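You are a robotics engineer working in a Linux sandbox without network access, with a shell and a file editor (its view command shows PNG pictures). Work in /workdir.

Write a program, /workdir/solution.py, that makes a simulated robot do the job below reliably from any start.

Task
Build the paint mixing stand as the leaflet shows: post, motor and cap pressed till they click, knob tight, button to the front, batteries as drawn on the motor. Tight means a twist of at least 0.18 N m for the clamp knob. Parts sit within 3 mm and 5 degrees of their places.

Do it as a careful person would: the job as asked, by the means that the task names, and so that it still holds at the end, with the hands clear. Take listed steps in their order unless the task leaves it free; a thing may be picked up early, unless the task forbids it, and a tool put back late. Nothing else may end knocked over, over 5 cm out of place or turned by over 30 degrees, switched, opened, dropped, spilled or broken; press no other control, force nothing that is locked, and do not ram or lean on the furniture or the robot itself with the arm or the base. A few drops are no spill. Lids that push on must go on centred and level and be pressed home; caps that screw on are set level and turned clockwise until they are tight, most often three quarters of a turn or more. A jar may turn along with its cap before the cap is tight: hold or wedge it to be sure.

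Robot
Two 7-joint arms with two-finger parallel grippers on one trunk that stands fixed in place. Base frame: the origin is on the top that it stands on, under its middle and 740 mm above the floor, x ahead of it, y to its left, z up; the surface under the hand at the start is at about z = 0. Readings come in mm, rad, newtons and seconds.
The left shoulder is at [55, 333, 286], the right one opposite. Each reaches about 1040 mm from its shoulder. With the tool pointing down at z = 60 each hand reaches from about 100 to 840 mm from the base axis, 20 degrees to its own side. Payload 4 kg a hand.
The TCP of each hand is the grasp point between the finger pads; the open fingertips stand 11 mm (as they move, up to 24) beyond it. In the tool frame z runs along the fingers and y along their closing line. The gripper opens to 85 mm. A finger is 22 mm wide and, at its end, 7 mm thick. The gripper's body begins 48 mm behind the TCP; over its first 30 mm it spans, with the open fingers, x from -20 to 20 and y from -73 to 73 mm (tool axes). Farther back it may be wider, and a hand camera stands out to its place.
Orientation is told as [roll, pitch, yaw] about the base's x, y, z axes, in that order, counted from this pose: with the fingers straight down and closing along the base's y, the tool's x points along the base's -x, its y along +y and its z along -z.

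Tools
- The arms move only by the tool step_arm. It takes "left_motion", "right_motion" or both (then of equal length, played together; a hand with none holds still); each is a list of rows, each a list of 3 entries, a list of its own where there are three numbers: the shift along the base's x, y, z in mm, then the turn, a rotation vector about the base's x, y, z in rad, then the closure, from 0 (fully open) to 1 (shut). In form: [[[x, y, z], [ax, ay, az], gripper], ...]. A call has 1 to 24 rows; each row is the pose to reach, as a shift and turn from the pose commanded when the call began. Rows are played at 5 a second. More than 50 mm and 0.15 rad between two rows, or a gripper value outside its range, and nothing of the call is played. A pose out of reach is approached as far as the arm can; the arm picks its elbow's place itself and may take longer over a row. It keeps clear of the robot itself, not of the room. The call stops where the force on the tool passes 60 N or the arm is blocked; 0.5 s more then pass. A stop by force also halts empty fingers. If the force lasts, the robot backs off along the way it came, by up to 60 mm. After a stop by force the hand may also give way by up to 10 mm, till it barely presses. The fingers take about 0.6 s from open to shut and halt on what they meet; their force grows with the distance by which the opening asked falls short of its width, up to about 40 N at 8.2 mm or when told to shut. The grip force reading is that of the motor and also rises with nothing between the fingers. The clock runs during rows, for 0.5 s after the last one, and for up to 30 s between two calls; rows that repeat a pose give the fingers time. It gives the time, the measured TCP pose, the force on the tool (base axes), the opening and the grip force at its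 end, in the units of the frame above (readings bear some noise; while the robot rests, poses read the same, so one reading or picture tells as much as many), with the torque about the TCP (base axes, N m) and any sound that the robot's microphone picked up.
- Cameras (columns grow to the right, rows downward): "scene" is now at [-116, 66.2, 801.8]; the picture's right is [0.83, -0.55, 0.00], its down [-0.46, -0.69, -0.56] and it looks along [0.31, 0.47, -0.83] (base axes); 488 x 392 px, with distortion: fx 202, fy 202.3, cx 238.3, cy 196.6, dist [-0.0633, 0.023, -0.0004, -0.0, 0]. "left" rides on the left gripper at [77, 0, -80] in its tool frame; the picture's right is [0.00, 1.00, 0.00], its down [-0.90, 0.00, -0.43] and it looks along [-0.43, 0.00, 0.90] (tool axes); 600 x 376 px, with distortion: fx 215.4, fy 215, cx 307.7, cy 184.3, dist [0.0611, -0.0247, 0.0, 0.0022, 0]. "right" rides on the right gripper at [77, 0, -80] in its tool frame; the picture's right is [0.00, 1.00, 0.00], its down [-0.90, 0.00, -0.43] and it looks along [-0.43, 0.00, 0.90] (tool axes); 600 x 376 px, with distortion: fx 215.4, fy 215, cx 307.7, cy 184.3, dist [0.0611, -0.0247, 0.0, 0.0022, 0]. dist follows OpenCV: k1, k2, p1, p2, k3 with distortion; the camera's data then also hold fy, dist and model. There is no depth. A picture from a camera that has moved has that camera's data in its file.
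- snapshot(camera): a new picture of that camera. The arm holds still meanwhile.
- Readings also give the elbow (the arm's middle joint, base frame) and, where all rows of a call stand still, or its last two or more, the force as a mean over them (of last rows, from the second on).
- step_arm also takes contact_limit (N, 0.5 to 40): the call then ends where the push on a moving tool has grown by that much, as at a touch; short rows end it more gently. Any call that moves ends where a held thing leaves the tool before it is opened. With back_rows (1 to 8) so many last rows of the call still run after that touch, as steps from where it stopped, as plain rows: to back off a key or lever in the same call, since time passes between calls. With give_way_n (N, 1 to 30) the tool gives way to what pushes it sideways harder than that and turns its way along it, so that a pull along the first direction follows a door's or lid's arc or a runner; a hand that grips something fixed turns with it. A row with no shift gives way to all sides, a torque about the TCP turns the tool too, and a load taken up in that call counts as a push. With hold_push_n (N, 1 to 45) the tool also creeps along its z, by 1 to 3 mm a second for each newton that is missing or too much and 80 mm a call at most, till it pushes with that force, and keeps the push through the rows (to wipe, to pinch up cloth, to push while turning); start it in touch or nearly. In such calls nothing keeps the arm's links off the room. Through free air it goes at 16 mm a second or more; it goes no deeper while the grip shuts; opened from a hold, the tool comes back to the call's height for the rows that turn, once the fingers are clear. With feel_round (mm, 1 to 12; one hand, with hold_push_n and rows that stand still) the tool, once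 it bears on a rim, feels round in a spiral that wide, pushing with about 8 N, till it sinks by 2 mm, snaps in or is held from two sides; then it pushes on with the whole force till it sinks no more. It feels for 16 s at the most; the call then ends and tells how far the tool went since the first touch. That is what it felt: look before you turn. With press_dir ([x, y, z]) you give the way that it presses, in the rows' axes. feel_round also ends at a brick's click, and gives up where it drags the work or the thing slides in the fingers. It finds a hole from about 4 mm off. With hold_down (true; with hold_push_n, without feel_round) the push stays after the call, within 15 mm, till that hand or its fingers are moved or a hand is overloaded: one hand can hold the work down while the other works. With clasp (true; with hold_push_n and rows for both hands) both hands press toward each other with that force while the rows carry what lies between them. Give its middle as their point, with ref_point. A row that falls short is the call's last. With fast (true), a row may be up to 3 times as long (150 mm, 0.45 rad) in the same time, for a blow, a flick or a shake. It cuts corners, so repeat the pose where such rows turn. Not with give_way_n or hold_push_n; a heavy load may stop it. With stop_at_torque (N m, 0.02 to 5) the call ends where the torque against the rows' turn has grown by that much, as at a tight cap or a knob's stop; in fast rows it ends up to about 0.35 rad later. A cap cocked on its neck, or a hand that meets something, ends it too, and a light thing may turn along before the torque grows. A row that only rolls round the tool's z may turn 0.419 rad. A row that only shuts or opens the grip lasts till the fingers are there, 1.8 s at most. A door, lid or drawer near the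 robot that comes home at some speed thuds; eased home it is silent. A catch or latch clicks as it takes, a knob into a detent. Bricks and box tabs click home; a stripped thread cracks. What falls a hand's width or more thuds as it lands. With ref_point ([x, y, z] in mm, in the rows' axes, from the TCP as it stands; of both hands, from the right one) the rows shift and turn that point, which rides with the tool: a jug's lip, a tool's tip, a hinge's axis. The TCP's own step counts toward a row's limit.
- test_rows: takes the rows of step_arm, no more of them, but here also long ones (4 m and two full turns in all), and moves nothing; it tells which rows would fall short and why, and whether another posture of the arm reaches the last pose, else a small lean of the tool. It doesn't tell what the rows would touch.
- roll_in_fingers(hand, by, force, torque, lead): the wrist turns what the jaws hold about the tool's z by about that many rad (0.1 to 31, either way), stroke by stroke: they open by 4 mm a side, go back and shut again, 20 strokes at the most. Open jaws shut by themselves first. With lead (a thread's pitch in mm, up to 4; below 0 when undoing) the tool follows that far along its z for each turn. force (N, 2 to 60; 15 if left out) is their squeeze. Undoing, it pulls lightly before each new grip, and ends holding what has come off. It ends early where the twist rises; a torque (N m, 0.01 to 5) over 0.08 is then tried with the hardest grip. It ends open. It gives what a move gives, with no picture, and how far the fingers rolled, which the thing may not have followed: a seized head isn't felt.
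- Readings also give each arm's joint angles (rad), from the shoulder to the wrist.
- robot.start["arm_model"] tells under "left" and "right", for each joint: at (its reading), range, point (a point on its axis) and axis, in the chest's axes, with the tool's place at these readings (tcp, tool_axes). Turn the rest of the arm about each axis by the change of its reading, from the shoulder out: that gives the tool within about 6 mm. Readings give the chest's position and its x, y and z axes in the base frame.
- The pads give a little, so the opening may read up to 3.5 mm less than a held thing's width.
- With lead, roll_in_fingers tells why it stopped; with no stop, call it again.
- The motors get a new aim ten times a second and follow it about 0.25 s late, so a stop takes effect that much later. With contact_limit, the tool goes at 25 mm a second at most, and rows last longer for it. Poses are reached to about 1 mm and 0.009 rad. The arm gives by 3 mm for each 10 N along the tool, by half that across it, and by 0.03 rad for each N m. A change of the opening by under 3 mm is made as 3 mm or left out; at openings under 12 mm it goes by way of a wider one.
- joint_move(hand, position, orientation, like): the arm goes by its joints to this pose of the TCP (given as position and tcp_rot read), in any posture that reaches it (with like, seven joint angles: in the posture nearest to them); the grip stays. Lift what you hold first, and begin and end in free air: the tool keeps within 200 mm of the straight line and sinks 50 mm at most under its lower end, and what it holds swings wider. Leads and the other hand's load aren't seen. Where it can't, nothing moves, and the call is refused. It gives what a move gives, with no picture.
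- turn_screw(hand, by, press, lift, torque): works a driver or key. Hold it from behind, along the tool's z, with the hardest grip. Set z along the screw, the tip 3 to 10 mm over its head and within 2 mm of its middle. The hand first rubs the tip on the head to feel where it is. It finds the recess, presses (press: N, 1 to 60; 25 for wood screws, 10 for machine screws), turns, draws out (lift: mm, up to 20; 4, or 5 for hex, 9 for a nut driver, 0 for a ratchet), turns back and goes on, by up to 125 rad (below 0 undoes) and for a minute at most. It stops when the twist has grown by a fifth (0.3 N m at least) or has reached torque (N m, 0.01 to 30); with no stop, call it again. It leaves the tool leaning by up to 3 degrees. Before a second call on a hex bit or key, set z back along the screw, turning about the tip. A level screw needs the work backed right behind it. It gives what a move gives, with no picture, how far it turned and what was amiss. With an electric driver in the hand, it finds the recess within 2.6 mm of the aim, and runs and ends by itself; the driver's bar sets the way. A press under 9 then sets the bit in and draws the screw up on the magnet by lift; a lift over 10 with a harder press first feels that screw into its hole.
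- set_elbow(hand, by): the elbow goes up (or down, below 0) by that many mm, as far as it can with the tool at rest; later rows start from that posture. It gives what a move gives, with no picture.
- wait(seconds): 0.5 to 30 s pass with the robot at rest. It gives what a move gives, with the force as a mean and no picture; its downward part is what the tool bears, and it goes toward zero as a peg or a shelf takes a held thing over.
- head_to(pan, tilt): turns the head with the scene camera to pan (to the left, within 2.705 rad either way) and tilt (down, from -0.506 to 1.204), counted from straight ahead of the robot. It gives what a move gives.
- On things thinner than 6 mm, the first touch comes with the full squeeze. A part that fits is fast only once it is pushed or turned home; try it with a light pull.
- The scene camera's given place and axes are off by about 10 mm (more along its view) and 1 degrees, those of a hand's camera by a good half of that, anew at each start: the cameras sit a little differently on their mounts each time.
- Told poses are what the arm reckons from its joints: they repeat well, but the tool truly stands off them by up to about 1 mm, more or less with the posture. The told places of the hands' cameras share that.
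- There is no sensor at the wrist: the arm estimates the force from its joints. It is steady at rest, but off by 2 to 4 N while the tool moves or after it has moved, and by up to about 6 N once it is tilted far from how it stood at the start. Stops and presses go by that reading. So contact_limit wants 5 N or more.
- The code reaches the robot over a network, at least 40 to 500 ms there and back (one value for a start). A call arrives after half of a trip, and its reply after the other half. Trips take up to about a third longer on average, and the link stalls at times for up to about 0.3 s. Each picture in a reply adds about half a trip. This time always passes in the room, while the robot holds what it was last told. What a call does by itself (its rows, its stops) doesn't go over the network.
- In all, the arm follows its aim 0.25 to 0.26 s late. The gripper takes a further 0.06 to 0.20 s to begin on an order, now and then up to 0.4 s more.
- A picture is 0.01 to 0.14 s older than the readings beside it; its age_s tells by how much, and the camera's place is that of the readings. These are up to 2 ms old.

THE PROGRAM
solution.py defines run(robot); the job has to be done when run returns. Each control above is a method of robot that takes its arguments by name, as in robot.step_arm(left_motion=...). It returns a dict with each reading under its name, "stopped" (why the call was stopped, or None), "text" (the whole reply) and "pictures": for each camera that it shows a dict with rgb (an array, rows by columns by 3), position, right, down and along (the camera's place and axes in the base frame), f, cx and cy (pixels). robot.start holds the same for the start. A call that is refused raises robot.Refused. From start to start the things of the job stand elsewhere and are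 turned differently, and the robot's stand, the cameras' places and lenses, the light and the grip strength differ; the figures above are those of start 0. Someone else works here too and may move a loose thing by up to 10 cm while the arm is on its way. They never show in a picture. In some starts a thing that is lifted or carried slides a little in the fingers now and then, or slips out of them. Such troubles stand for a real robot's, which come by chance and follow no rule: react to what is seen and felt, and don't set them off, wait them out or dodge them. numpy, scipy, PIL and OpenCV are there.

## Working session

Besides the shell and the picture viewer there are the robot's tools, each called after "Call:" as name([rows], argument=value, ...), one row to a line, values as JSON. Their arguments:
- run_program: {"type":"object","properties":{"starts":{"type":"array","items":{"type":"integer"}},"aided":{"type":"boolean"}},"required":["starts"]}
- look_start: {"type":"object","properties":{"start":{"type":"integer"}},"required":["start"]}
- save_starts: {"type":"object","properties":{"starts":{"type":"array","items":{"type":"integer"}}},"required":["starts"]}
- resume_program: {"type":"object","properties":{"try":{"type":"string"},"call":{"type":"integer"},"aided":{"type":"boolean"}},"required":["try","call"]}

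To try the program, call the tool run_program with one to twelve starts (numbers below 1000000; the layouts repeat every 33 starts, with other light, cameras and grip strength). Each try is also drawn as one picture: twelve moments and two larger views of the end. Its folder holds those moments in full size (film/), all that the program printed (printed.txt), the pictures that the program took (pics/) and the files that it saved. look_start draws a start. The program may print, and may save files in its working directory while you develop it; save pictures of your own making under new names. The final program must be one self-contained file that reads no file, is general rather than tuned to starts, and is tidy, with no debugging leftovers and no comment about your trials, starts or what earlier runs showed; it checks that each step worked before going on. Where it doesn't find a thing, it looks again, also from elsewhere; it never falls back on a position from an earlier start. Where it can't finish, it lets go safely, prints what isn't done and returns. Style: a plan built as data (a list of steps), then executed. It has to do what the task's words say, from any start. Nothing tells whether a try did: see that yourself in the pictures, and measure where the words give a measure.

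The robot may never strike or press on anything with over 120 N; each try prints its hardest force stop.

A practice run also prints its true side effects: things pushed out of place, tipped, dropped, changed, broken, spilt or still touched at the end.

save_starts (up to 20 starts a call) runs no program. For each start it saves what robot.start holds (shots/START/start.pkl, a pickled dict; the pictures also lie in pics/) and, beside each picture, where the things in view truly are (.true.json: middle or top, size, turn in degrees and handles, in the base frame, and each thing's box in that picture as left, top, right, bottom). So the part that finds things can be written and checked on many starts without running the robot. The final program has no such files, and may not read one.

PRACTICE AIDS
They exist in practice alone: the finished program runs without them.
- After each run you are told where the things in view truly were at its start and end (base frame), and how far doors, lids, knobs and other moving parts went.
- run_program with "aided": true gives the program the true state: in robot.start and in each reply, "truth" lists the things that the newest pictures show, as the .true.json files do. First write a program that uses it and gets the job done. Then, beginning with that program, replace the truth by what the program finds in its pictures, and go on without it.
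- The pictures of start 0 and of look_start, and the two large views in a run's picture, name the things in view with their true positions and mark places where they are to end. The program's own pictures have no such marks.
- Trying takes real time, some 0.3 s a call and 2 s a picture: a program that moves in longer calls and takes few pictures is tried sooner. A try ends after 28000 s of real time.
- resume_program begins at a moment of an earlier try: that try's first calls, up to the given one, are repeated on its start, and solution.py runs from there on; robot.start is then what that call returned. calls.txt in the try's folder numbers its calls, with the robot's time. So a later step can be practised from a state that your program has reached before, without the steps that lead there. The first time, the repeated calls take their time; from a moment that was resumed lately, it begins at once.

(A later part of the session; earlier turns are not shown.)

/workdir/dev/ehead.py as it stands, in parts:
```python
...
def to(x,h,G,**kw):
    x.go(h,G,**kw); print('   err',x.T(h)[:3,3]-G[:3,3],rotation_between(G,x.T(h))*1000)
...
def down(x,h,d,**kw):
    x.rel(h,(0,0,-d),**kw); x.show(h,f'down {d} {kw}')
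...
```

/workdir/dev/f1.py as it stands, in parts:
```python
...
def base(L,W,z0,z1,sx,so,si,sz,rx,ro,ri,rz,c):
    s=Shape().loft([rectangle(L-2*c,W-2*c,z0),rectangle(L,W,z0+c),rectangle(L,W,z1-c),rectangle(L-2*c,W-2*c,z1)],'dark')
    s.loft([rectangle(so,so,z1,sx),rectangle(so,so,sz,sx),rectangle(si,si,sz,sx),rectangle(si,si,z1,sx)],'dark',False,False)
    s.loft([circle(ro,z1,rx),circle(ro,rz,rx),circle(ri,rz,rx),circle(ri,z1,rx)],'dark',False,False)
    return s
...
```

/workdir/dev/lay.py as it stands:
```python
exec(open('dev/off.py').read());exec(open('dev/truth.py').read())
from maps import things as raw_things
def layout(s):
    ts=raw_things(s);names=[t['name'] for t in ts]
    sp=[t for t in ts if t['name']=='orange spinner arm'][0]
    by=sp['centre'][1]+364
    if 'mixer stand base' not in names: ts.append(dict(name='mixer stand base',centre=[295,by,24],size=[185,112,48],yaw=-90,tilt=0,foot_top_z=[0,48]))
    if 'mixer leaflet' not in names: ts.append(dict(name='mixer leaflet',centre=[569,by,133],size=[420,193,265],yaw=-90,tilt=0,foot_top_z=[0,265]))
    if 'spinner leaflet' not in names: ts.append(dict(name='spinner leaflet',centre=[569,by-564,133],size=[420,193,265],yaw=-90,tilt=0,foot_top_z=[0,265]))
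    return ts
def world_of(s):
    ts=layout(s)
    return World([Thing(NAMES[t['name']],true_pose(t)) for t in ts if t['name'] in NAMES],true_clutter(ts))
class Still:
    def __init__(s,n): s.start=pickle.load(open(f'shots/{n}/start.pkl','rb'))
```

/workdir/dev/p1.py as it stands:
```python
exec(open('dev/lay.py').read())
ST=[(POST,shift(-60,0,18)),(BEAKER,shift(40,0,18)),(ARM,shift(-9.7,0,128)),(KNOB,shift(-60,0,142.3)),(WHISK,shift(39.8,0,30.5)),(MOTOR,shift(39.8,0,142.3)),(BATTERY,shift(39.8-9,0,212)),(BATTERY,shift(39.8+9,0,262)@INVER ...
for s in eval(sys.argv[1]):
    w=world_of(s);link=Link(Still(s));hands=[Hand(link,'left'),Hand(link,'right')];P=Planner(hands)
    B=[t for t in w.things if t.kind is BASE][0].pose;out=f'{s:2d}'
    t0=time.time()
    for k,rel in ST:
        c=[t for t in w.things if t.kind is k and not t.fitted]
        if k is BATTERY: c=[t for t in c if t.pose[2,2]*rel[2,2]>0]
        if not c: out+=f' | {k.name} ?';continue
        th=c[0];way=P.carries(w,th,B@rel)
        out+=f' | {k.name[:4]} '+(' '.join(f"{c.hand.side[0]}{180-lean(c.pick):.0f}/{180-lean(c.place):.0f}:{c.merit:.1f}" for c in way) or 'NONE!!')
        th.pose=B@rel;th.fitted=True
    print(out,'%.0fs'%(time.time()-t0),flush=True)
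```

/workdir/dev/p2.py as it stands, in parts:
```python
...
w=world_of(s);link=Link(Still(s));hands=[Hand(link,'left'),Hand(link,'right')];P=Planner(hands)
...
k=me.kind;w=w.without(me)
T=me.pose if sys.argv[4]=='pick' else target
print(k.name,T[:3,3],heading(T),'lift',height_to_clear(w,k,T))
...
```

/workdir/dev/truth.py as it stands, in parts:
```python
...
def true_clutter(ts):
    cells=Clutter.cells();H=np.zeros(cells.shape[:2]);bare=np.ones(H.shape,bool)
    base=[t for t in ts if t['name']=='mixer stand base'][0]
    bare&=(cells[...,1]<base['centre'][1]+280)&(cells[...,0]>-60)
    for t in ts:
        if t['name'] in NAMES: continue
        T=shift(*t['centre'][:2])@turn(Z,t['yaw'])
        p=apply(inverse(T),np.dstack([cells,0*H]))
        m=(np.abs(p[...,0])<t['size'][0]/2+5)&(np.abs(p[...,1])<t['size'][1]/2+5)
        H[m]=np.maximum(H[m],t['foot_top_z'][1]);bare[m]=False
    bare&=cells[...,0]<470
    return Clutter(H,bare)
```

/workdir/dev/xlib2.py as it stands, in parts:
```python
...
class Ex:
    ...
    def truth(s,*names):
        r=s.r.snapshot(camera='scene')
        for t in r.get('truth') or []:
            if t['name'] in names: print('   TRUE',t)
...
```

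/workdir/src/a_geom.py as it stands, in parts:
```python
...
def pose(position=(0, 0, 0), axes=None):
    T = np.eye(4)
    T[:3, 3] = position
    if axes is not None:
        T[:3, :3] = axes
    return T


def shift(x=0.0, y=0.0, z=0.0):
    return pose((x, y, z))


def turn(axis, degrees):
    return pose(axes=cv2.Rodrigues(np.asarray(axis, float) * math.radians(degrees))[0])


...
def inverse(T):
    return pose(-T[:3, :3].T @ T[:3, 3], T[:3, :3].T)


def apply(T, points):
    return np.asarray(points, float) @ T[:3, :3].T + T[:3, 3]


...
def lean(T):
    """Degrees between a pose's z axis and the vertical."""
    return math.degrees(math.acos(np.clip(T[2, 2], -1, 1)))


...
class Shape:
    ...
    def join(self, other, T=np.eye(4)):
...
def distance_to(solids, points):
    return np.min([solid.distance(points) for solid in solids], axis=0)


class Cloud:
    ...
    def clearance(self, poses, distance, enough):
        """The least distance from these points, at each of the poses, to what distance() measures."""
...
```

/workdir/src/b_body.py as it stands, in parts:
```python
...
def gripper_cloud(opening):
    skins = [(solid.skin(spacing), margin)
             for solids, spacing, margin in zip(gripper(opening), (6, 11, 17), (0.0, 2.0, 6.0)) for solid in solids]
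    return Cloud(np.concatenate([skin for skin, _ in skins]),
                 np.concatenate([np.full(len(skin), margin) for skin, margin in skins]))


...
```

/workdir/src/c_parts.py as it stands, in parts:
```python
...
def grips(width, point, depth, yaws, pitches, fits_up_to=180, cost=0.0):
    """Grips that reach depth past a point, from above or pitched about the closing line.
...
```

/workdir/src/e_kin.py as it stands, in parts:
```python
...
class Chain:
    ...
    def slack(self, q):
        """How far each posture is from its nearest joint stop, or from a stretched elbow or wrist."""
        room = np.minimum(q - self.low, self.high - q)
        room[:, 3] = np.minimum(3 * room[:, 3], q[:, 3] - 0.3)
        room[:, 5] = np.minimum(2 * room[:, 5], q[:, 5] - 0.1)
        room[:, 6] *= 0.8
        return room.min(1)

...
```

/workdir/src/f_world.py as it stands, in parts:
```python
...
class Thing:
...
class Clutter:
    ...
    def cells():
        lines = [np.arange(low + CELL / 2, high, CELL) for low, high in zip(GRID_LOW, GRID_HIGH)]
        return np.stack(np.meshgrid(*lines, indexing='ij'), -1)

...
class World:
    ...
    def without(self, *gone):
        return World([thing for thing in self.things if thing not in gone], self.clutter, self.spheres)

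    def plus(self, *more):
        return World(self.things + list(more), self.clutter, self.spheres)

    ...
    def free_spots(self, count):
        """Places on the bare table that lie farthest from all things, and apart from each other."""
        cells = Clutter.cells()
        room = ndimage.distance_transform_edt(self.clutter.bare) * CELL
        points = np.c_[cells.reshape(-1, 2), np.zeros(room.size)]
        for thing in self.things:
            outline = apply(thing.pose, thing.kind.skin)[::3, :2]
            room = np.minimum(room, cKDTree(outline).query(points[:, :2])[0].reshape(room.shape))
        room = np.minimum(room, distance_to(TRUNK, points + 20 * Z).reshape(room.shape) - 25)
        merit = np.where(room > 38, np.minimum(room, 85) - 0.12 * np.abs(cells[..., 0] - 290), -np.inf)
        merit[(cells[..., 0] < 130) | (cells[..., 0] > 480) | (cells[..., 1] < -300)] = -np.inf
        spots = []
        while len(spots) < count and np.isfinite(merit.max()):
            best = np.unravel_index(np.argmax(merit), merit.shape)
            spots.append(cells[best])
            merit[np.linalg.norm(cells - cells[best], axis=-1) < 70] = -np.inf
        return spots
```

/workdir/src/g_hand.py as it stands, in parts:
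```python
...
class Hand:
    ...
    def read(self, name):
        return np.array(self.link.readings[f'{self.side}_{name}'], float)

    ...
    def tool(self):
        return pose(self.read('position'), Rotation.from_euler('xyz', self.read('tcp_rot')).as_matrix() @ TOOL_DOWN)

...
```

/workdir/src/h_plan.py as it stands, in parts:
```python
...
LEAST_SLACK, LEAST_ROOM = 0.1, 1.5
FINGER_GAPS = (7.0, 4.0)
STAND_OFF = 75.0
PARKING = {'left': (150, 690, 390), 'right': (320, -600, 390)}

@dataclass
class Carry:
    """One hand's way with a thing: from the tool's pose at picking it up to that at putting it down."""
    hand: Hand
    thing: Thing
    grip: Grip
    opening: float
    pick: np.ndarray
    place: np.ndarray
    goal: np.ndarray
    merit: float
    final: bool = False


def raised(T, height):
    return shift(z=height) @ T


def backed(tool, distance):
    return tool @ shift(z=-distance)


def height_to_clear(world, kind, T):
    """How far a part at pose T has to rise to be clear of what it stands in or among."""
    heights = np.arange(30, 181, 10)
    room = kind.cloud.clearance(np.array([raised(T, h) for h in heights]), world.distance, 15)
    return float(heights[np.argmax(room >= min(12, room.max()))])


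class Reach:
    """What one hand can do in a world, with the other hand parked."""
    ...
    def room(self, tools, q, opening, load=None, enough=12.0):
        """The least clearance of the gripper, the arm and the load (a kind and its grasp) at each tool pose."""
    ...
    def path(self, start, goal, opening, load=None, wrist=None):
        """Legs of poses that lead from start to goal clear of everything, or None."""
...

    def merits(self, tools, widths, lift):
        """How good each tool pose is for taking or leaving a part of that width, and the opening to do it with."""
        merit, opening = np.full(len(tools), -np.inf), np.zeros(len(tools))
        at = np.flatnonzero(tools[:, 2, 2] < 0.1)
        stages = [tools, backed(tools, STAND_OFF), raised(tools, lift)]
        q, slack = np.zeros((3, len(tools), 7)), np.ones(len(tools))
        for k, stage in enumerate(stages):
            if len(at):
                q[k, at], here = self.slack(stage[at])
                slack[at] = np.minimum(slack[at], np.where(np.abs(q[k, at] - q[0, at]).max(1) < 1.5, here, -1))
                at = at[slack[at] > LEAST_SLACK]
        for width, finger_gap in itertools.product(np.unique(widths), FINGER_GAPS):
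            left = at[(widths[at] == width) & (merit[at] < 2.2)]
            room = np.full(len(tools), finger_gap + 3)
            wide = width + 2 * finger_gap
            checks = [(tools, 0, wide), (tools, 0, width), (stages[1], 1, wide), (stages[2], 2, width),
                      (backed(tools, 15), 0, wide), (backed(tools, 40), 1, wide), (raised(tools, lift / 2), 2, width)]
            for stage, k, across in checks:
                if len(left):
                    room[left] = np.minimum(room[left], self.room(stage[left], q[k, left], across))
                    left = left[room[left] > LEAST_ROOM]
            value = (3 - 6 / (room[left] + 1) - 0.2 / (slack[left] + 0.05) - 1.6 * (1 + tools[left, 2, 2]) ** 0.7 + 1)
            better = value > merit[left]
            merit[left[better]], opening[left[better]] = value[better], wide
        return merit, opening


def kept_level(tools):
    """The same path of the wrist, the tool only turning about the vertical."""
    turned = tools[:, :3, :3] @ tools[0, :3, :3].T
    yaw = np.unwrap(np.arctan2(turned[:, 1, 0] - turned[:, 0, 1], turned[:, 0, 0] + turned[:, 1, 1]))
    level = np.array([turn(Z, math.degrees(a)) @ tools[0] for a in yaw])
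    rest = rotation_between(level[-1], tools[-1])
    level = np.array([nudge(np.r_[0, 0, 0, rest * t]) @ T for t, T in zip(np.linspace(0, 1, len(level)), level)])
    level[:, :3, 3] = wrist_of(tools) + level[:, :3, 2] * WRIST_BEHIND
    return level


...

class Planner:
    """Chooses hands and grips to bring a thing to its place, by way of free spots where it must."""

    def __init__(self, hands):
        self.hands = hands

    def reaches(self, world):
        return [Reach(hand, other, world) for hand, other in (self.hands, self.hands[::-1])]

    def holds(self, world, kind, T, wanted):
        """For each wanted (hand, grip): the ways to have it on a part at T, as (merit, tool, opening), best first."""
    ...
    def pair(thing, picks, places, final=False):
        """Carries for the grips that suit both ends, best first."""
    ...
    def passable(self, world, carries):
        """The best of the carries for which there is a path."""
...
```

```bash
cd /workdir && sed -i 's/room\[:, 5\] = np.minimum(2 \* room\[:, 5\], q\[:, 5\] - 0.1)/room[:, 5] = 2 * np.minimum(room[:, 5], q[:, 5])/' src/e_kin.py && cat > dev/p3.py <<'E'
exec(open('dev/p2.py').read().split("T=me.pose")[0])
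spots=w.plus(me).free_spots(4);print(spots)
every=list(itertools.product(hands,k.grips))
def sh(h): 
    for (hand,g),v in h.items(): print('   ',hand.side,k.grips.index(g),'pitch %.0f'%(180-lean(g.tool)),[round(x[0],1) for x in v[:3]])
picks=P.holds(w,k,me.pose,every);print('picks');sh(picks)
places=P.holds(w,k,target,[(h,g) for h,g in every if g.fits]);print('places');sh(places)
for sp in spots:
  for yaw in range(0,360,30):
    for rest in k.rests:
        st=Thing(k,shift(*sp)@turn(Z,yaw)@rest)
        a=P.pair(me,picks,P.holds(w,k,st.pose,picks));b=P.pair(st,P.holds(w,k,st.pose,places),places)
        if a: print(sp,yaw,'%.0f'%lean(rest),len(a),'%.1f'%a[0].merit,bool(P.passable(w,a)),len(b))
E
export OMP_NUM_THREADS=1 OPENBLAS_NUM_THREADS=1; python dev/p3.py 0 5 5 | head -60; python dev/p3.py 2 5 5 | head -40
```

```text
[array([ 285., -295.]), array([255., 245.]), array([ 355., -295.]), array([ 215., -285.])]
picks
    left 32 pitch 100 [np.float64(3.2)]
    left 31 pitch 115 [np.float64(3.1)]
    left 27 pitch 100 [np.float64(3.0)]
    left 30 pitch 130 [np.float64(2.9)]
    left 28 pitch 115 [np.float64(2.8)]
    left 29 pitch 130 [np.float64(2.4)]
places
    left 7 pitch 0 [np.float64(3.3)]
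    left 2 pitch 0 [np.float64(2.2)]
[ 285. -295.] 0 99 5 3.9 True 0
[ 285. -295.] 30 99 4 3.9 True 0
[ 285. -295.] 60 99 6 4.0 True 0
[ 285. -295.] 90 99 4 4.0 True 0
[ 285. -295.] 120 99 4 4.1 True 0
[ 285. -295.] 150 99 2 4.1 True 0
[ 285. -295.] 180 99 2 4.1 True 0
[ 285. -295.] 210 99 1 4.1 True 0
[ 285. -295.] 240 99 2 4.1 True 0
[ 285. -295.] 270 99 4 4.1 True 0
[ 285. -295.] 300 99 5 4.0 True 0
[ 285. -295.] 330 99 5 4.0 True 0
[255. 245.] 180 99 1 3.6 True 0
[255. 245.] 210 99 1 3.6 True 0
[255. 245.] 240 99 1 3.7 True 0
[255. 245.] 270 99 2 3.7 True 0
[255. 245.] 300 99 3 3.7 True 0
[ 355. -295.] 0 99 3 3.7 True 0
[ 355. -295.] 30 99 2 3.7 True 0
[ 355. -295.] 60 99 5 3.9 True 0
[ 355. -295.] 90 99 3 3.9 True 0
[ 355. -295.] 120 99 3 3.8 True 0
[ 355. -295.] 150 99 2 4.0 True 0
[ 355. -295.] 180 99 2 4.0 True 0
[ 355. -295.] 210 99 1 4.0 True 0
[ 355. -295.] 240 99 2 4.0 True 0
[ 355. -295.] 270 99 2 3.9 True 0
[ 355. -295.] 300 99 3 3.8 True 0
[ 355. -295.] 330 99 5 3.7 True 0
[ 215. -285.] 0 99 5 3.9 True 0
[ 215. -285.] 30 99 6 3.9 True 0
[ 215. -285.] 60 99 2 4.0 True 0
[ 215. -285.] 90 99 2 4.1 True 0
[ 215. -285.] 120 99 2 4.1 True 0
[ 215. -285.] 150 99 2 3.9 True 0
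[ 215. -285.] 180 99 2 4.1 True 0
[ 215. -285.] 210 99 2 4.1 True 0
[ 215. -285.] 240 99 3 4.1 True 0
[ 215. -285.] 270 99 5 3.9 True 0
[ 215. -285.] 300 99 4 4.0 True 0
[ 215. -285.] 330 99 3 4.1 True 0
[array([185., -35.]), array([155., 165.]), array([155.,  75.]), array([395., 325.])]
picks
    right 33 pitch 85 [np.float64(2.0)]
    right 27 pitch 100 [np.float64(2.0)]
    right 32 pitch 100 [np.float64(2.0)]
places
    left 7 pitch 0 [np.float64(3.3)]
    left 2 pitch 0 [np.float64(3.1)]
    right 7 pitch 0 [np.float64(3.3)]
    right 2 pitch 0 [np.float64(3.2)]
[185. -35.] 0 99 2 2.9 True 0
[185. -35.] 30 99 3 2.9 True 0
[185. -35.] 60 99 3 2.9 True 0
[185. -35.] 90 99 3 2.9 True 0
[185. -35.] 120 99 3 2.9 True 0
[185. -35.] 150 99 1 2.9 True 0
[185. -35.] 180 99 3 2.9 True 0
[185. -35.] 210 99 3 2.9 True 0
[185. -35.] 240 99 3 2.9 True 0
[185. -35.] 270 99 3 2.9 True 0
[185. -35.] 300 99 2 2.9 True 0
[185. -35.] 330 99 1 2.9 True 0
[155. 165.] 0 99 2 3.0 True 0
[155. 165.] 30 99 3 3.0 True 0
[155. 165.] 60 99 2 3.0 True 0
[155. 165.] 90 99 1 3.0 True 0
[155. 165.] 120 99 3 2.9 True 0
[155. 165.] 150 99 3 3.0 True 0
[155. 165.] 210 99 2 2.9 True 0
[155. 165.] 240 99 1 2.9 True 0
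[155. 165.] 270 99 3 3.0 True 0
[155. 165.] 300 99 3 3.0 True 0
[155. 165.] 330 99 3 3.0 True 0
[155.  75.] 0 99 3 2.9 True 0
[155.  75.] 30 99 3 2.9 True 0
[155.  75.] 60 99 3 3.0 True 0
[155.  75.] 90 99 1 2.9 True 0
[155.  75.] 120 99 2 2.9 True 0
[155.  75.] 150 99 2 3.0 True 0
[155.  75.] 180 99 2 3.0 True 0
```

```bash
cd /workdir && cat > dev/p3.py <<'E'
exec(open('dev/p2.py').read().split("T=me.pose")[0])
spots=w.plus(me).free_spots(4);print(spots)
every=list(itertools.product(hands,k.grips))
for sp in spots[:3]:
  for rest in k.rests:
    print(sp,lean(rest))
    for yaw in range(0,360,30):
        h=P.holds(w,k,shift(*sp)@turn(Z,yaw)@rest,every)
        print('  ',yaw,' '.join(f"{a.side[0]}{180-lean(g.tool):.0f}{'b' if g.tool[1,2]<0 else 'f'}:{v[0][0]:.1f}" for (a,g),v in h.items() if 40<180-lean(g.tool)<90 and g.tool[1,2]<0))
E
export OMP_NUM_THREADS=1 OPENBLAS_NUM_THREADS=1; python dev/p3.py 2 5 5 | head -90
```

```text
[array([185., -35.]), array([155., 165.]), array([155.,  75.]), array([395., 325.])]
[185. -35.] 0.0
   0 r45b:2.5 r57b:0.8
   30 r45b:1.4 r45b:0.7
   60 
   90 
   120 r85b:-1.1
   150 
   180 l45b:1.0
   210 l45b:1.4 r45b:1.6
   240 
   270 l45b:2.0 l45b:1.6 r45b:2.0 r45b:1.4
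   300 l45b:1.5 r45b:0.9
   330 
[185. -35.] 99.2
   0 l85b:3.1 l70b:2.9
   30 r85b:2.7
   60 l85b:2.1 r85b:2.4
   90 l85b:3.1 l85b:3.0 r85b:3.1 r85b:2.9
   120 l85b:3.1 r85b:2.5
   150 l85b:3.0
   180 l85b:2.7 l85b:2.7 r85b:3.1 r70b:2.9 r57b:2.6 r85b:2.0
   210 r85b:3.1 r70b:2.9 r85b:2.8 r70b:2.3
   240 l85b:2.9 r85b:2.9
   270 l85b:3.1 r85b:3.0
   300 l85b:3.1 l85b:3.0
   330 l85b:3.1 l85b:2.8
[155. 165.] 0.0
   0 
   30 
   60 
   90 l70b:1.7
   120 
   150 
   180 l45b:2.6 l57b:2.3 l70b:1.9
   210 l45b:2.3 r45b:2.3 r45b:2.2
   240 
   270 
   300 
   330 l70b:1.7
[155. 165.] 99.2
   0 l85b:2.9 l70b:2.9 l57b:2.6 r85b:2.9 r85b:2.6 r70b:2.6
   30 r85b:3.1 r70b:2.3
   60 r85b:2.5
   90 
   120 r85b:2.5
   150 r85b:3.1 r85b:2.1
   180 
   210 
   240 
   270 r85b:3.1 r85b:3.1
   300 r85b:3.1 r85b:3.1
   330 l85b:2.5 l85b:2.2 r85b:3.0 r85b:2.9
[155.  75.] 0.0
   0 
   30 
   60 l85b:0.9
   90 
   120 
   150 l45b:1.5 l45b:0.6
   180 l45b:2.5
   210 l45b:2.5 r45b:2.4
   240 l45b:1.4 r45b:1.4 r45b:1.1
   270 
   300 
   330 
[155.  75.] 99.2
   0 l85b:3.1 l70b:2.9 l57b:2.6 r85b:2.0 r85b:2.0
   30 l85b:3.1 l70b:2.9 r85b:3.0 r85b:3.0 r70b:2.8 r70b:2.1
   60 l85b:3.0 l85b:2.4 r85b:3.1 r85b:3.0
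   90 
   120 l85b:2.2 r85b:2.2
   150 
   180 r85b:3.1
   210 r85b:3.1 r85b:2.8
   240 r85b:3.1 r85b:3.0
   270 l85b:2.3 r85b:1.4
   300 
   330 l85b:3.1 l85b:2.6 r85b:2.4 r85b:2.4
```

```bash
cd /workdir && cat > dev/p4.py <<'E'
exec(open('dev/p2.py').read().split("T=me.pose")[0])
R=P.reaches(w)[0]
for g in k.grips:
    t=me.pose@g.tool
    st=np.array([t,backed(t,15),backed(t,40),backed(t,75),raised(t,15),raised(t,30)])
    q,sl=R.slack(st)
    if sl[0]>0.05:
        r=R.room(st,q,g.width+8)
        if r[0]>-3: print(apply(g.tool,[0,0,20]),t[:3,2],t[:3,0],sl,r)
E
export OMP_NUM_THREADS=1 OPENBLAS_NUM_THREADS=1; python dev/p4.py 0 2 2 | head -90
```

```text
[-4.35  0.   11.35] [-0.68 -0.18 -0.71] [ 0.68  0.18 -0.71] [0.63 0.72 0.87 1.1  0.62 0.61] [ -2.33  -6.82 -10.99 -12.47   1.44   1.44]
[-20.54   0.    11.4 ] [-0.48 -0.13 -0.87] [ 0.84  0.22 -0.5 ] [0.14 0.21 0.35 0.56 0.15 0.17] [ 1.09 -0.53  2.99 -4.33  7.19 12.  ]
[13.65  0.   11.35] [-0.68 -0.18 -0.71] [ 0.68  0.18 -0.71] [0.47 0.55 0.7  0.93 0.45 0.44] [  7.39   7.69  -6.5  -10.97  12.    12.  ]
[31.65  0.   11.35] [-0.68 -0.18 -0.71] [ 0.68  0.18 -0.71] [0.31 0.39 0.54 0.76 0.29 0.28] [ 5.18 12.    8.68 -8.8   5.18  5.18]
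```

```bash
cd /workdir && python - <<'E'
s=open('src/h_plan.py').read()
a=s.index("@dataclass\nclass Carry");b=s.index("def raised")
s=s[:a]+'''@dataclass
class Hold:
    """A pose of the tool at a part, with the opening to come or go with and the pose to come from or go to."""
    tool: np.ndarray
    opening: float
    stand_off: np.ndarray


@dataclass
class Carry:
    """One hand's way with a part, from picking it up to putting it down."""
    hand: Hand
    grip: Grip
    pick: Hold
    place: Hold
    merit: float


'''+s[b:]
a=s.index("    def merits(");b=s.index("def kept_level")
s=s[:a]+'''    def rate(self, kind, T, tools, widths):
        """How good each tool pose is for taking or leaving a part at T, and the best of the APPROACHES to it."""
        lift = height_to_clear(self.world, kind, T)
        merit, approach = np.full(len(tools), -np.inf), np.zeros(len(tools), int)
        slack, q = np.ones(len(tools)), np.zeros((len(tools), 7))

        def reachable(stage, at):
            there, here = self.slack(stage[at])
            return np.where(np.abs(there - q[at]).max(1) < 2, here, -1)

        def narrowed(at, room, stages, opening):
            for stage in stages:
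                if len(at):
                    room[at] = np.minimum(room[at], self.room(stage[at], q[at], opening))
                    at = at[room[at] > LEAST_ROOM]
            return at

        at = np.flatnonzero(tools[:, 2, 2] < 0.1)
        if len(at):
            q[at], slack[at] = self.slack(tools[at])
        for width in np.unique(widths[at]):
            room = np.full(len(tools), 12.0)
            stages = [tools, raised(tools, lift / 2), raised(tools, lift)]
            fine = narrowed(at[(widths[at] == width) & (slack[at] > LEAST_SLACK)], room, stages, width)
            if len(fine):
                slack[fine] = np.minimum(slack[fine], reachable(stages[-1], fine))
            for k, (finger_gap, upward) in enumerate(APPROACHES):
                stages = [stand_off(tools, upward, distance) for distance in (0, 15, 40, STAND_OFF)]
                wide, free = width + 2 * finger_gap, np.minimum(room, finger_gap + 3)
                left = fine[(slack[fine] > LEAST_SLACK) & (merit[fine] < 2.3)]
                if upward:
                    left = left[tools[left, 2, 2] > -0.99]
                    for stage in stages[1:] if len(left) else []:
                        left = left[gripper_cloud(round(wide)).clearance(
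                            inverse(T) @ stage[left], lambda points, _: distance_to(kind.solids, points), 2) > 1]
                left = narrowed(left, free, stages, wide)
                if len(left):
                    least = np.minimum(slack[left], reachable(stages[-1], left))
                    value = (4 - 6 / (free[left] + 1) - 0.2 / (np.maximum(least, 0) + 0.05)
                             - 1.6 * np.abs(1 + tools[left, 2, 2]) ** 0.7 - 0.3 * upward)
                    better = (value > merit[left]) & (least > LEAST_SLACK)
                    merit[left[better]], approach[left[better]] = value[better], k
        return merit, approach


'''+s[b:]
a=s.index("class Planner")
s=s[:a]+'''class Stop:
    """A part at rest in a world, and how well each hand and grip could hold it there."""

    def __init__(self, reaches, kind, T, wanted):
        self.reaches, self.kind, self.pose = reaches, kind, T
        self.tools = T @ kind.spins @ np.array([grip.tool for grip in kind.grips])[:, None]
        self.merit = np.full((len(reaches),) + self.tools.shape[:2], -np.inf)
        self.approach = np.zeros(self.merit.shape, int)
        widths = np.array([grip.width for grip in kind.grips])
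        for k, (reach, mine) in enumerate(zip(reaches, np.broadcast_to(wanted, self.merit.shape[:2]))):
            if mine.any():
                rated = reach.rate(kind, T, self.tools[mine].reshape(-1, 4, 4), np.repeat(widths[mine], kind.symmetry))
                self.merit[k, mine], self.approach[k, mine] = (a.reshape(-1, kind.symmetry) for a in rated)
        self.best = self.merit.max(2)

    def holds(self, hand, grip, count=2):
        merit = self.merit[hand, grip]
        for spin in np.argsort(-merit)[:min(count, np.isfinite(merit).sum())]:
            finger_gap, upward = APPROACHES[self.approach[hand, grip, spin]]
            tool = self.tools[grip, spin]
            yield Hold(tool, self.kind.grips[grip].width + 2 * finger_gap, stand_off(tool, upward, STAND_OFF))

    def links(self, other):
        """The merit of a carry from here to the other stop, for each hand and grip."""
        costs = [grip.cost for grip in self.kind.grips]
        return 0.8 * np.minimum(self.best, other.best) + 0.2 * np.maximum(self.best, other.best) - costs

    def carry_to(self, other):
        """The best carry to the other stop for which there is a path, or None."""
        merits = self.links(other)
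        for index in np.argsort(-merits.ravel())[:min(3, np.isfinite(merits).sum())]:
            hand, k = np.unravel_index(index, merits.shape)
            reach, grip = other.reaches[hand], self.kind.grips[k]
            heights = [height_to_clear(stop.reaches[hand].world, self.kind, stop.pose) for stop in (self, other)]
            for pick, place in itertools.product(self.holds(hand, k), other.holds(hand, k)):
                if reach.path(raised(pick.tool, heights[0]), raised(place.tool, heights[1]),
                              grip.width, (self.kind, inverse(grip.tool))):
                    return Carry(reach.hand, grip, pick, place, merits[hand, k])
        return None


def plan_carries(hands, world, thing, target, later=None, shunned=()):
    """The carries that bring a thing to its target, by way of free spots where it must; [] if there is no way.

    With later, a world to come, the thing is only put down where it can be fetched from in that world."""
    kind = thing.kind
    now, then = ([Reach(hand, other, w.without(thing)) for hand, other in (hands, hands[::-1])]
                 for w in (world, later or world))
    source = Stop(now, kind, thing.pose, [[(hand, grip) not in shunned for grip in kind.grips] for hand in hands])
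    goal = Stop(then, kind, target, [grip.fits for grip in kind.grips])
    direct = None if later else source.carry_to(goal)
    ceiling = min(source.best.max(), goal.best.max())
    if not np.isfinite(ceiling) or (direct and direct.merit > ceiling - EXTRA_CARRY):
        return [direct] if direct else []

    def stops(reaches, rests, wanted):
        return [Stop(reaches, kind, shift(*spot) @ turn(Z, yaw) @ rest, wanted) for spot in spots for rest in rests
                for yaw in range(0, 360 // kind.symmetry if abs(rest[2, 2]) > 0.99 else 360, 30)]

    def merit(a, b):
        return a.links(b).max()

    def best_of(ways):
        scored = [(min(merits) + 0.1 * np.mean(merits) - EXTRA_CARRY * (len(merits) - 1), way) for merits, way in ways]
        for score, way in sorted(scored, key=lambda item: -item[0])[:8]:
            carries = np.isfinite(score) and [a.carry_to(b) for a, b in way]
            if carries and all(carries):
                return score, carries
        return -np.inf, []

    spots = world.plus(*(later.things if later else ())).free_spots(8)
    firm = [rest for rest in kind.rests if abs(rest[2, 2] - target[2, 2]) < 0.1]
    lasts = [(stop, merit(stop, goal)) for stop in stops(then, firm, np.isfinite(goal.best))]
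    lasts = [(Stop(now, kind, stop.pose, True), stop, value) for stop, value in lasts if np.isfinite(value)]
    found = [(1.1 * direct.merit, [direct]) if direct else (-np.inf, []),
             best_of([([merit(source, a), last], [(source, a), (b, goal)]) for a, b, last in lasts])]
    if max(score for score, _ in found) < min(ceiling, 2.5) - 2 * EXTRA_CARRY:
        rest = max(kind.rests, key=lambda rest: rest[2, :3] @ thing.pose[2, :3])
        firsts = [(stop, merit(source, stop)) for stop in stops(now, [rest], True)]
        found.append(best_of([([first, merit(stop, a), last], [(source, stop), (stop, a), (b, goal)])
                              for stop, first in firsts if np.isfinite(first) for a, b, last in lasts]))
    return max(found, key=lambda item: item[0])[1]
'''
s=s.replace("FINGER_GAPS = (7.0, 4.0)\n","APPROACHES = ((7.0, False), (7.0, True), (4.0, False), (4.0, True))\nEXTRA_CARRY = 0.6\n")
s=s.replace('''def backed(tool, distance):
    return tool @ shift(z=-distance)
''','''def stand_off(tool, upward, distance):
    return raised(tool, distance) if upward else tool @ shift(z=-distance)
''')
open('src/h_plan.py','w').write(s)
s=open('dev/p1.py').read()
s=s.replace(";P=Planner(hands)","").replace("P.carries(w,th,B@rel)","plan_carries(hands,w,th,B@rel)").replace("c.pick)","c.pick.tool)").replace("c.place)","c.place.tool)")
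open('dev/p1.py','w').write(s)
s=open('src/f_world.py').read()
s=s.replace("merit[(cells[..., 0] < 130) | (cells[..., 0] > 480) | (cells[..., 1] < -300)] = -np.inf","merit[(cells[..., 0] < 130) | (cells[..., 0] > 480) | (cells[..., 1] < -220)] = -np.inf")
open('src/f_world.py','w').write(s)
s=open('dev/truth.py').read()
s=s.replace("(cells[...,0]>-60)","(cells[...,0]>-60)&(cells[...,1]>base['centre'][1]-420)")
open('dev/truth.py','w').write(s)
E
export OMP_NUM_THREADS=1 OPENBLAS_NUM_THREADS=1; (timeout 560 python dev/p1.py "range(0,33,2)" > dev/o1.txt 2>&1 &  timeout 560 python dev/p1.py "range(1,33,2)" > dev/o2.txt 2>&1; wait); sort -n dev/o1.txt dev/o2.txt
```

```text
                ~~~~~~~~~~~~^^^^^^^^^^^^^^^^^^
                ~~~~~~~~~~~~^^^^^^^^^^^^^^^^^^
                ~~~~~~~~~~~~~~~~~~~~~~~~~~~~~~~~~~~~^
                ~~~~~~~~~~~~~~~~~~~~~~~~~~~~~~~~~~~~^
        ^^^^^^^^^^^^^^^^^^^^^^^^^^^^^^^^^^^^^^^^^^^^^^^^^^^^^^^^^^^^^^^^^^^^^^^^^^^^^^^^
        ^^^^^^^^^^^^^^^^^^^^^^^^^^^^^^^^^^^^^^^^^^^^^^^^^^^^^^^^^^^^^^^^^^^^^^^^^^^^^^^^
        inverse(T) @ stage[left], lambda points, _: distance_to(kind.solids, points), 2) > 1]
        inverse(T) @ stage[left], lambda points, _: distance_to(kind.solids, points), 2) > 1]
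    left = left[gripper_cloud(round(wide)).clearance(
    left = left[gripper_cloud(round(wide)).clearance(
    rated = reach.rate(kind, T, self.tools[mine].reshape(-1, 4, 4), np.repeat(widths[mine], kind.symmetry))
    rated = reach.rate(kind, T, self.tools[mine].reshape(-1, 4, 4), np.repeat(widths[mine], kind.symmetry))
    rough = distance(centres.reshape(-1, 3), enough + self.radii.max()).reshape(len(poses), -1)
    rough = distance(centres.reshape(-1, 3), enough + self.radii.max()).reshape(len(poses), -1)
    source = Stop(now, kind, thing.pose, [[(hand, grip) not in shunned for grip in kind.grips] for hand in hands])
    source = Stop(now, kind, thing.pose, [[(hand, grip) not in shunned for grip in kind.grips] for hand in hands])
    th=c[0];way=plan_carries(hands,w,th,B@rel)
    th=c[0];way=plan_carries(hands,w,th,B@rel)
  File "/workdir/dev/p1.py", line 11, in <module>
  File "/workdir/dev/p1.py", line 11, in <module>
  File "/workdir/src/a_geom.py", line 232, in clearance
  File "/workdir/src/a_geom.py", line 232, in clearance
  File "/workdir/src/h_plan.py", line 152, in rate
  File "/workdir/src/h_plan.py", line 152, in rate
  File "/workdir/src/h_plan.py", line 193, in __init__
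  File "/workdir/src/h_plan.py", line 193, in __init__
  File "/workdir/src/h_plan.py", line 230, in plan_carries
  File "/workdir/src/h_plan.py", line 230, in plan_carries
Traceback (most recent call last):
Traceback (most recent call last):
ValueError: cannot reshape array of size 0 into shape (0,newaxis)
ValueError: cannot reshape array of size 0 into shape (0,newaxis)
```

```bash
cd /workdir && sed -i 's/rough = distance(centres.reshape(-1, 3), enough + self.radii.max()).reshape(len(poses), -1)/rough = distance(centres.reshape(-1, 3), enough + self.radii.max()).reshape(centres.shape[:2])/' src/a_geom.py; sed -i 's/for stage in stages\[1:\] if len(left) else \[\]:/for stage in stages[1:]:/' src/h_plan.py
export OMP_NUM_THREADS=1 OPENBLAS_NUM_THREADS=1; (timeout 560 python dev/p1.py "range(0,33,2)" > dev/o1.txt 2>&1 &  timeout 560 python dev/p1.py "range(1,33,2)" > dev/o2.txt 2>&1; wait); sort -n dev/o1.txt dev/o2.txt
```

```text
 0 | post l0/0:3.2 | beak l15/15:3.1 | arm l45/45:1.6 l15/15:3.1 | knob l0/0:3.1 | whis l12/12:2.5 | moto l1/1:3.1 l42/57:2.3 l0/0:3.3 | batt l30/30:2.6 | batt l30/30:2.4 | cap l0/0:2.0 25s
 1 | post l12/12:3.1 | beak l0/0:3.3 | arm r15/15:2.9 | knob l0/0:2.6 | whis r12/12:2.5 | moto r1/1:2.8 l29/70:2.2 r0/0:2.7 | batt l0/0:3.0 | batt r30/30:2.4 | cap l0/0:2.1 17s
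 2 | post l0/0:3.2 | beak l0/0:3.3 | arm r15/15:2.9 | knob r0/0:2.6 | whis r12/12:2.5 | moto r14/14:2.2 l29/70:2.1 l0/0:3.2 | batt l0/0:3.0 | batt r30/30:2.5 | cap l0/0:2.1 18s
 3 | post l12/12:3.2 | beak l0/0:3.3 | arm r15/15:3.0 | knob r0/0:3.0 | whis r12/12:2.5 | moto r16/16:2.5 l29/70:2.2 r0/0:3.2 | batt r30/30:2.7 | batt r30/30:2.5 | cap l0/0:2.1 19s
 4 | post l7/80:1.2 | beak r0/0:3.3 | arm r0/0:3.1 | knob r0/0:2.5 | whis l12/12:2.5 | moto r30/30:2.6 r0/0:3.1 | batt l30/30:2.3 | batt r30/30:2.5 | cap l0/0:2.0 16s
 5 | post l0/0:3.3 | beak r15/15:2.9 | arm l15/15:2.9 | knob ? | whis l12/12:2.5 | moto l45/45:2.3 l0/0:3.3 | batt l30/30:2.6 | batt r30/30:2.3 | cap l15/15:2.8 l0/0:2.1 11s
 6 | post r3/3:2.2 r30/57:1.9 r0/0:3.2 | beak r15/15:3.0 | arm r0/0:2.9 | knob r15/15:3.0 l0/0:3.0 | whis r12/12:2.5 | moto r1/1:3.1 l29/70:2.2 l0/0:2.8 | batt l0/0:3.0 | batt r30/30:2.5 | cap l15/15:2.9 l0/0:2.1 42s
 7 | post l3/3:2.5 r30/57:2.0 r12/12:3.2 | beak l0/0:3.3 | arm r0/0:3.1 | knob l0/0:2.6 | whis r12/12:2.5 | moto r1/1:3.2 l42/57:2.3 l0/0:3.3 | batt r30/30:2.4 | batt r30/30:2.5 | cap l0/0:2.1 29s
 8 | post l12/12:3.2 | beak r15/15:3.0 | arm l30/30:2.5 | knob l0/0:2.9 | whis l12/12:2.5 | moto l16/16:2.3 r42/57:2.4 l0/0:2.7 | batt l30/30:2.6 | batt r30/30:2.4 | cap l0/0:2.1 12s
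 9 | post r30/57:1.8 | beak r0/0:3.3 | arm NONE!! | knob r30/30:2.7 l0/0:3.1 | whis r12/12:2.5 | moto l42/57:2.1 l0/0:3.3 | batt l0/0:3.0 | batt r30/30:2.5 | cap l0/0:2.1 57s
10 | post l0/0:3.2 | beak l15/15:3.1 | arm r15/15:1.7 r15/15:3.0 | knob l0/0:3.0 | whis r12/12:2.6 | moto r16/16:2.3 l42/57:2.3 l0/0:3.1 | batt l15/15:3.0 | batt r30/30:2.5 | cap l0/0:2.1 38s
11 | post l0/0:3.2 | beak r30/30:2.8 | arm l30/30:2.9 | knob l0/0:3.0 | whis l12/12:2.5 | moto l0/0:3.2 | batt l15/15:2.9 | batt l15/15:2.4 | cap l0/0:2.0 3s
12 | post l7/80:1.5 | beak r15/15:3.1 | arm r0/0:2.7 | knob l42/42:2.6 l0/0:2.8 | whis r12/12:2.5 | moto NONE!! | battery ? | batt l15/15:2.9 | cap l0/0:2.1 23s
13 | post l24/24:3.0 | beak l0/0:3.3 | arm r15/15:2.9 | knob r0/0:3.0 | whis r12/12:2.5 | moto l0/0:3.3 | batt l30/30:2.7 | batt r30/30:2.5 | cap l0/0:2.1 3s
14 | post l63/24:1.5 | beak r0/0:3.3 | arm r0/0:3.1 | knob r0/0:3.0 | whis r12/12:2.5 | moto r0/0:2.6 | batt r0/0:2.8 | batt r30/30:2.5 | cap l0/0:2.1 10s
15 | post l30/57:1.8 | beak r0/0:3.3 | arm r0/0:3.1 | knob r0/0:2.6 | whis r12/12:2.4 | moto l16/16:2.5 l42/57:2.2 l0/0:3.3 | battery ? | batt r15/15:2.9 | cap l0/0:2.1 20s
16 | post l30/57:1.2 | beak l0/0:3.3 | arm r0/0:3.1 | knob r15/15:3.0 l0/0:3.1 | whis r12/12:2.5 | moto r1/1:2.8 r42/57:2.3 l0/0:3.1 | batt r15/15:2.9 | batt r30/30:2.5 | cap l0/0:2.1 30s
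17 | post l17/70:1.7 | beak r15/15:3.1 | arm l15/15:3.0 | knob l15/15:3.1 l0/0:3.0 | whis l12/12:2.5 | moto NONE!! | batt r30/30:2.6 | batt r30/30:2.4 | cap l30/30:2.8 l0/0:2.1 10s
18 | post l0/0:3.2 | beak r15/15:2.9 | arm l15/15:2.8 | knob l0/0:3.1 | whis l12/12:2.5 | moto l1/1:2.7 l42/57:2.3 l0/0:3.3 | batt l30/30:2.6 | batt l30/30:2.4 | cap l30/30:2.8 l0/0:2.1 14s
19 | post l17/70:1.5 | beak r0/0:3.3 | arm r15/15:3.0 | knob r0/0:3.0 | whis r12/12:2.5 | moto NONE!! | batt l0/0:3.0 | batt r30/30:2.5 | cap l0/0:2.1 24s
20 | post l12/12:3.2 | beak l15/15:2.8 | arm l45/45:2.5 | knob l0/0:3.0 | whis l12/12:2.5 | moto l15/15:2.9 l0/0:3.3 | batt r15/15:2.7 | batt r30/30:2.4 | cap l0/0:1.9 8s
21 | post l3/3:2.6 l30/57:2.0 l12/12:3.2 | beak r0/0:3.3 | arm r15/15:3.0 | knob l0/0:3.0 | whis r12/12:2.5 | moto r29/70:1.7 r0/0:3.2 | batt l15/15:3.0 | batt r30/30:2.5 | cap l0/0:2.1 25s
22 | post l24/24:2.6 | beak r15/15:3.1 | arm r15/15:3.0 | knob l0/0:3.0 | whis r12/12:2.5 | moto r0/0:3.2 | batt l15/15:2.9 | batt r30/30:2.5 | cap l0/0:2.1 3s
23 | post r24/24:3.0 | beak l0/0:3.2 | arm r0/0:2.8 | knob r0/0:2.8 | whis l12/12:2.5 | moto l30/30:2.6 l0/0:3.3 | batt r15/15:2.9 | batt r30/30:2.4 | cap l0/0:2.1 10s
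24 | post l3/3:2.7 l30/57:2.0 r0/0:3.2 | beak l0/0:3.3 | arm r15/15:3.1 | knob l0/0:2.9 | whis r12/12:2.5 | moto l1/1:2.9 l42/57:2.4 r0/0:3.1 | batt l30/30:2.4 | batt r30/30:2.5 | cap l0/0:2.1 31s
25 | post l0/0:3.2 | beak l0/0:3.3 | arm r15/15:3.1 | knob r15/15:3.1 r0/0:3.0 | whis r12/12:2.5 | moto r16/16:2.8 l29/70:2.2 l0/0:3.1 | batt l0/0:3.0 | batt r30/30:2.5 | cap l15/15:3.0 l0/0:2.1 28s
26 | post l3/3:2.2 l30/57:2.0 l12/12:3.2 | beak l0/0:3.3 | arm r15/15:3.0 | knob r0/0:2.6 | whis r12/12:2.5 | moto r0/0:3.2 | batt l0/0:3.0 | batt r30/30:2.5 | cap l0/0:2.1 14s
27 | post l18/18:1.8 r30/57:1.9 l12/12:3.1 | beak l0/0:3.1 | arm l15/15:2.9 | knob r15/15:3.0 l0/0:3.0 | whis r12/12:2.5 | moto l1/1:2.7 l29/70:2.1 r0/0:3.0 | batt l0/0:3.0 | batt r30/30:2.5 | cap l0/0:2.1 25s
28 | post l0/0:3.2 | beak r0/0:3.3 | arm NONE!! | knob r0/0:3.0 | whis r12/12:2.5 | moto r1/1:3.0 l42/57:2.4 l0/0:2.8 | batt r15/15:2.9 | batt r30/30:2.5 | cap l0/0:2.1 19s
29 | post r24/24:2.9 | beak r0/0:3.3 | arm r15/15:2.6 | knob l0/0:3.0 | whis r12/12:2.5 | moto r29/70:2.1 l0/0:2.8 | batt l0/0:3.0 | batt r30/30:2.4 | cap l0/0:2.1 13s
30 | post l0/0:3.2 | beak r0/0:3.3 | arm r0/0:3.1 | knob l0/0:2.9 | whis r12/12:2.5 | moto r1/1:2.8 r42/57:2.3 l0/0:3.3 | batt r30/30:2.7 | batt r30/30:2.4 | cap l0/0:2.1 19s
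31 | post l30/57:1.5 | beak r15/15:2.9 | arm l15/15:2.8 | knob l0/0:3.0 | whis l12/12:2.5 | moto l70/70:1.6 l0/0:3.3 | batt l0/0:2.9 | batt l15/15:2.4 | cap r0/0:3.3 l0/0:2.1 14s
32 | post l12/12:3.0 | beak r15/15:3.1 | arm l30/30:2.8 | knob l0/0:3.0 | whis l12/12:2.5 | moto l42/57:2.1 l0/0:3.3 | batt r15/15:2.8 | batt r30/30:2.4 | cap l0/0:2.1 6s
```

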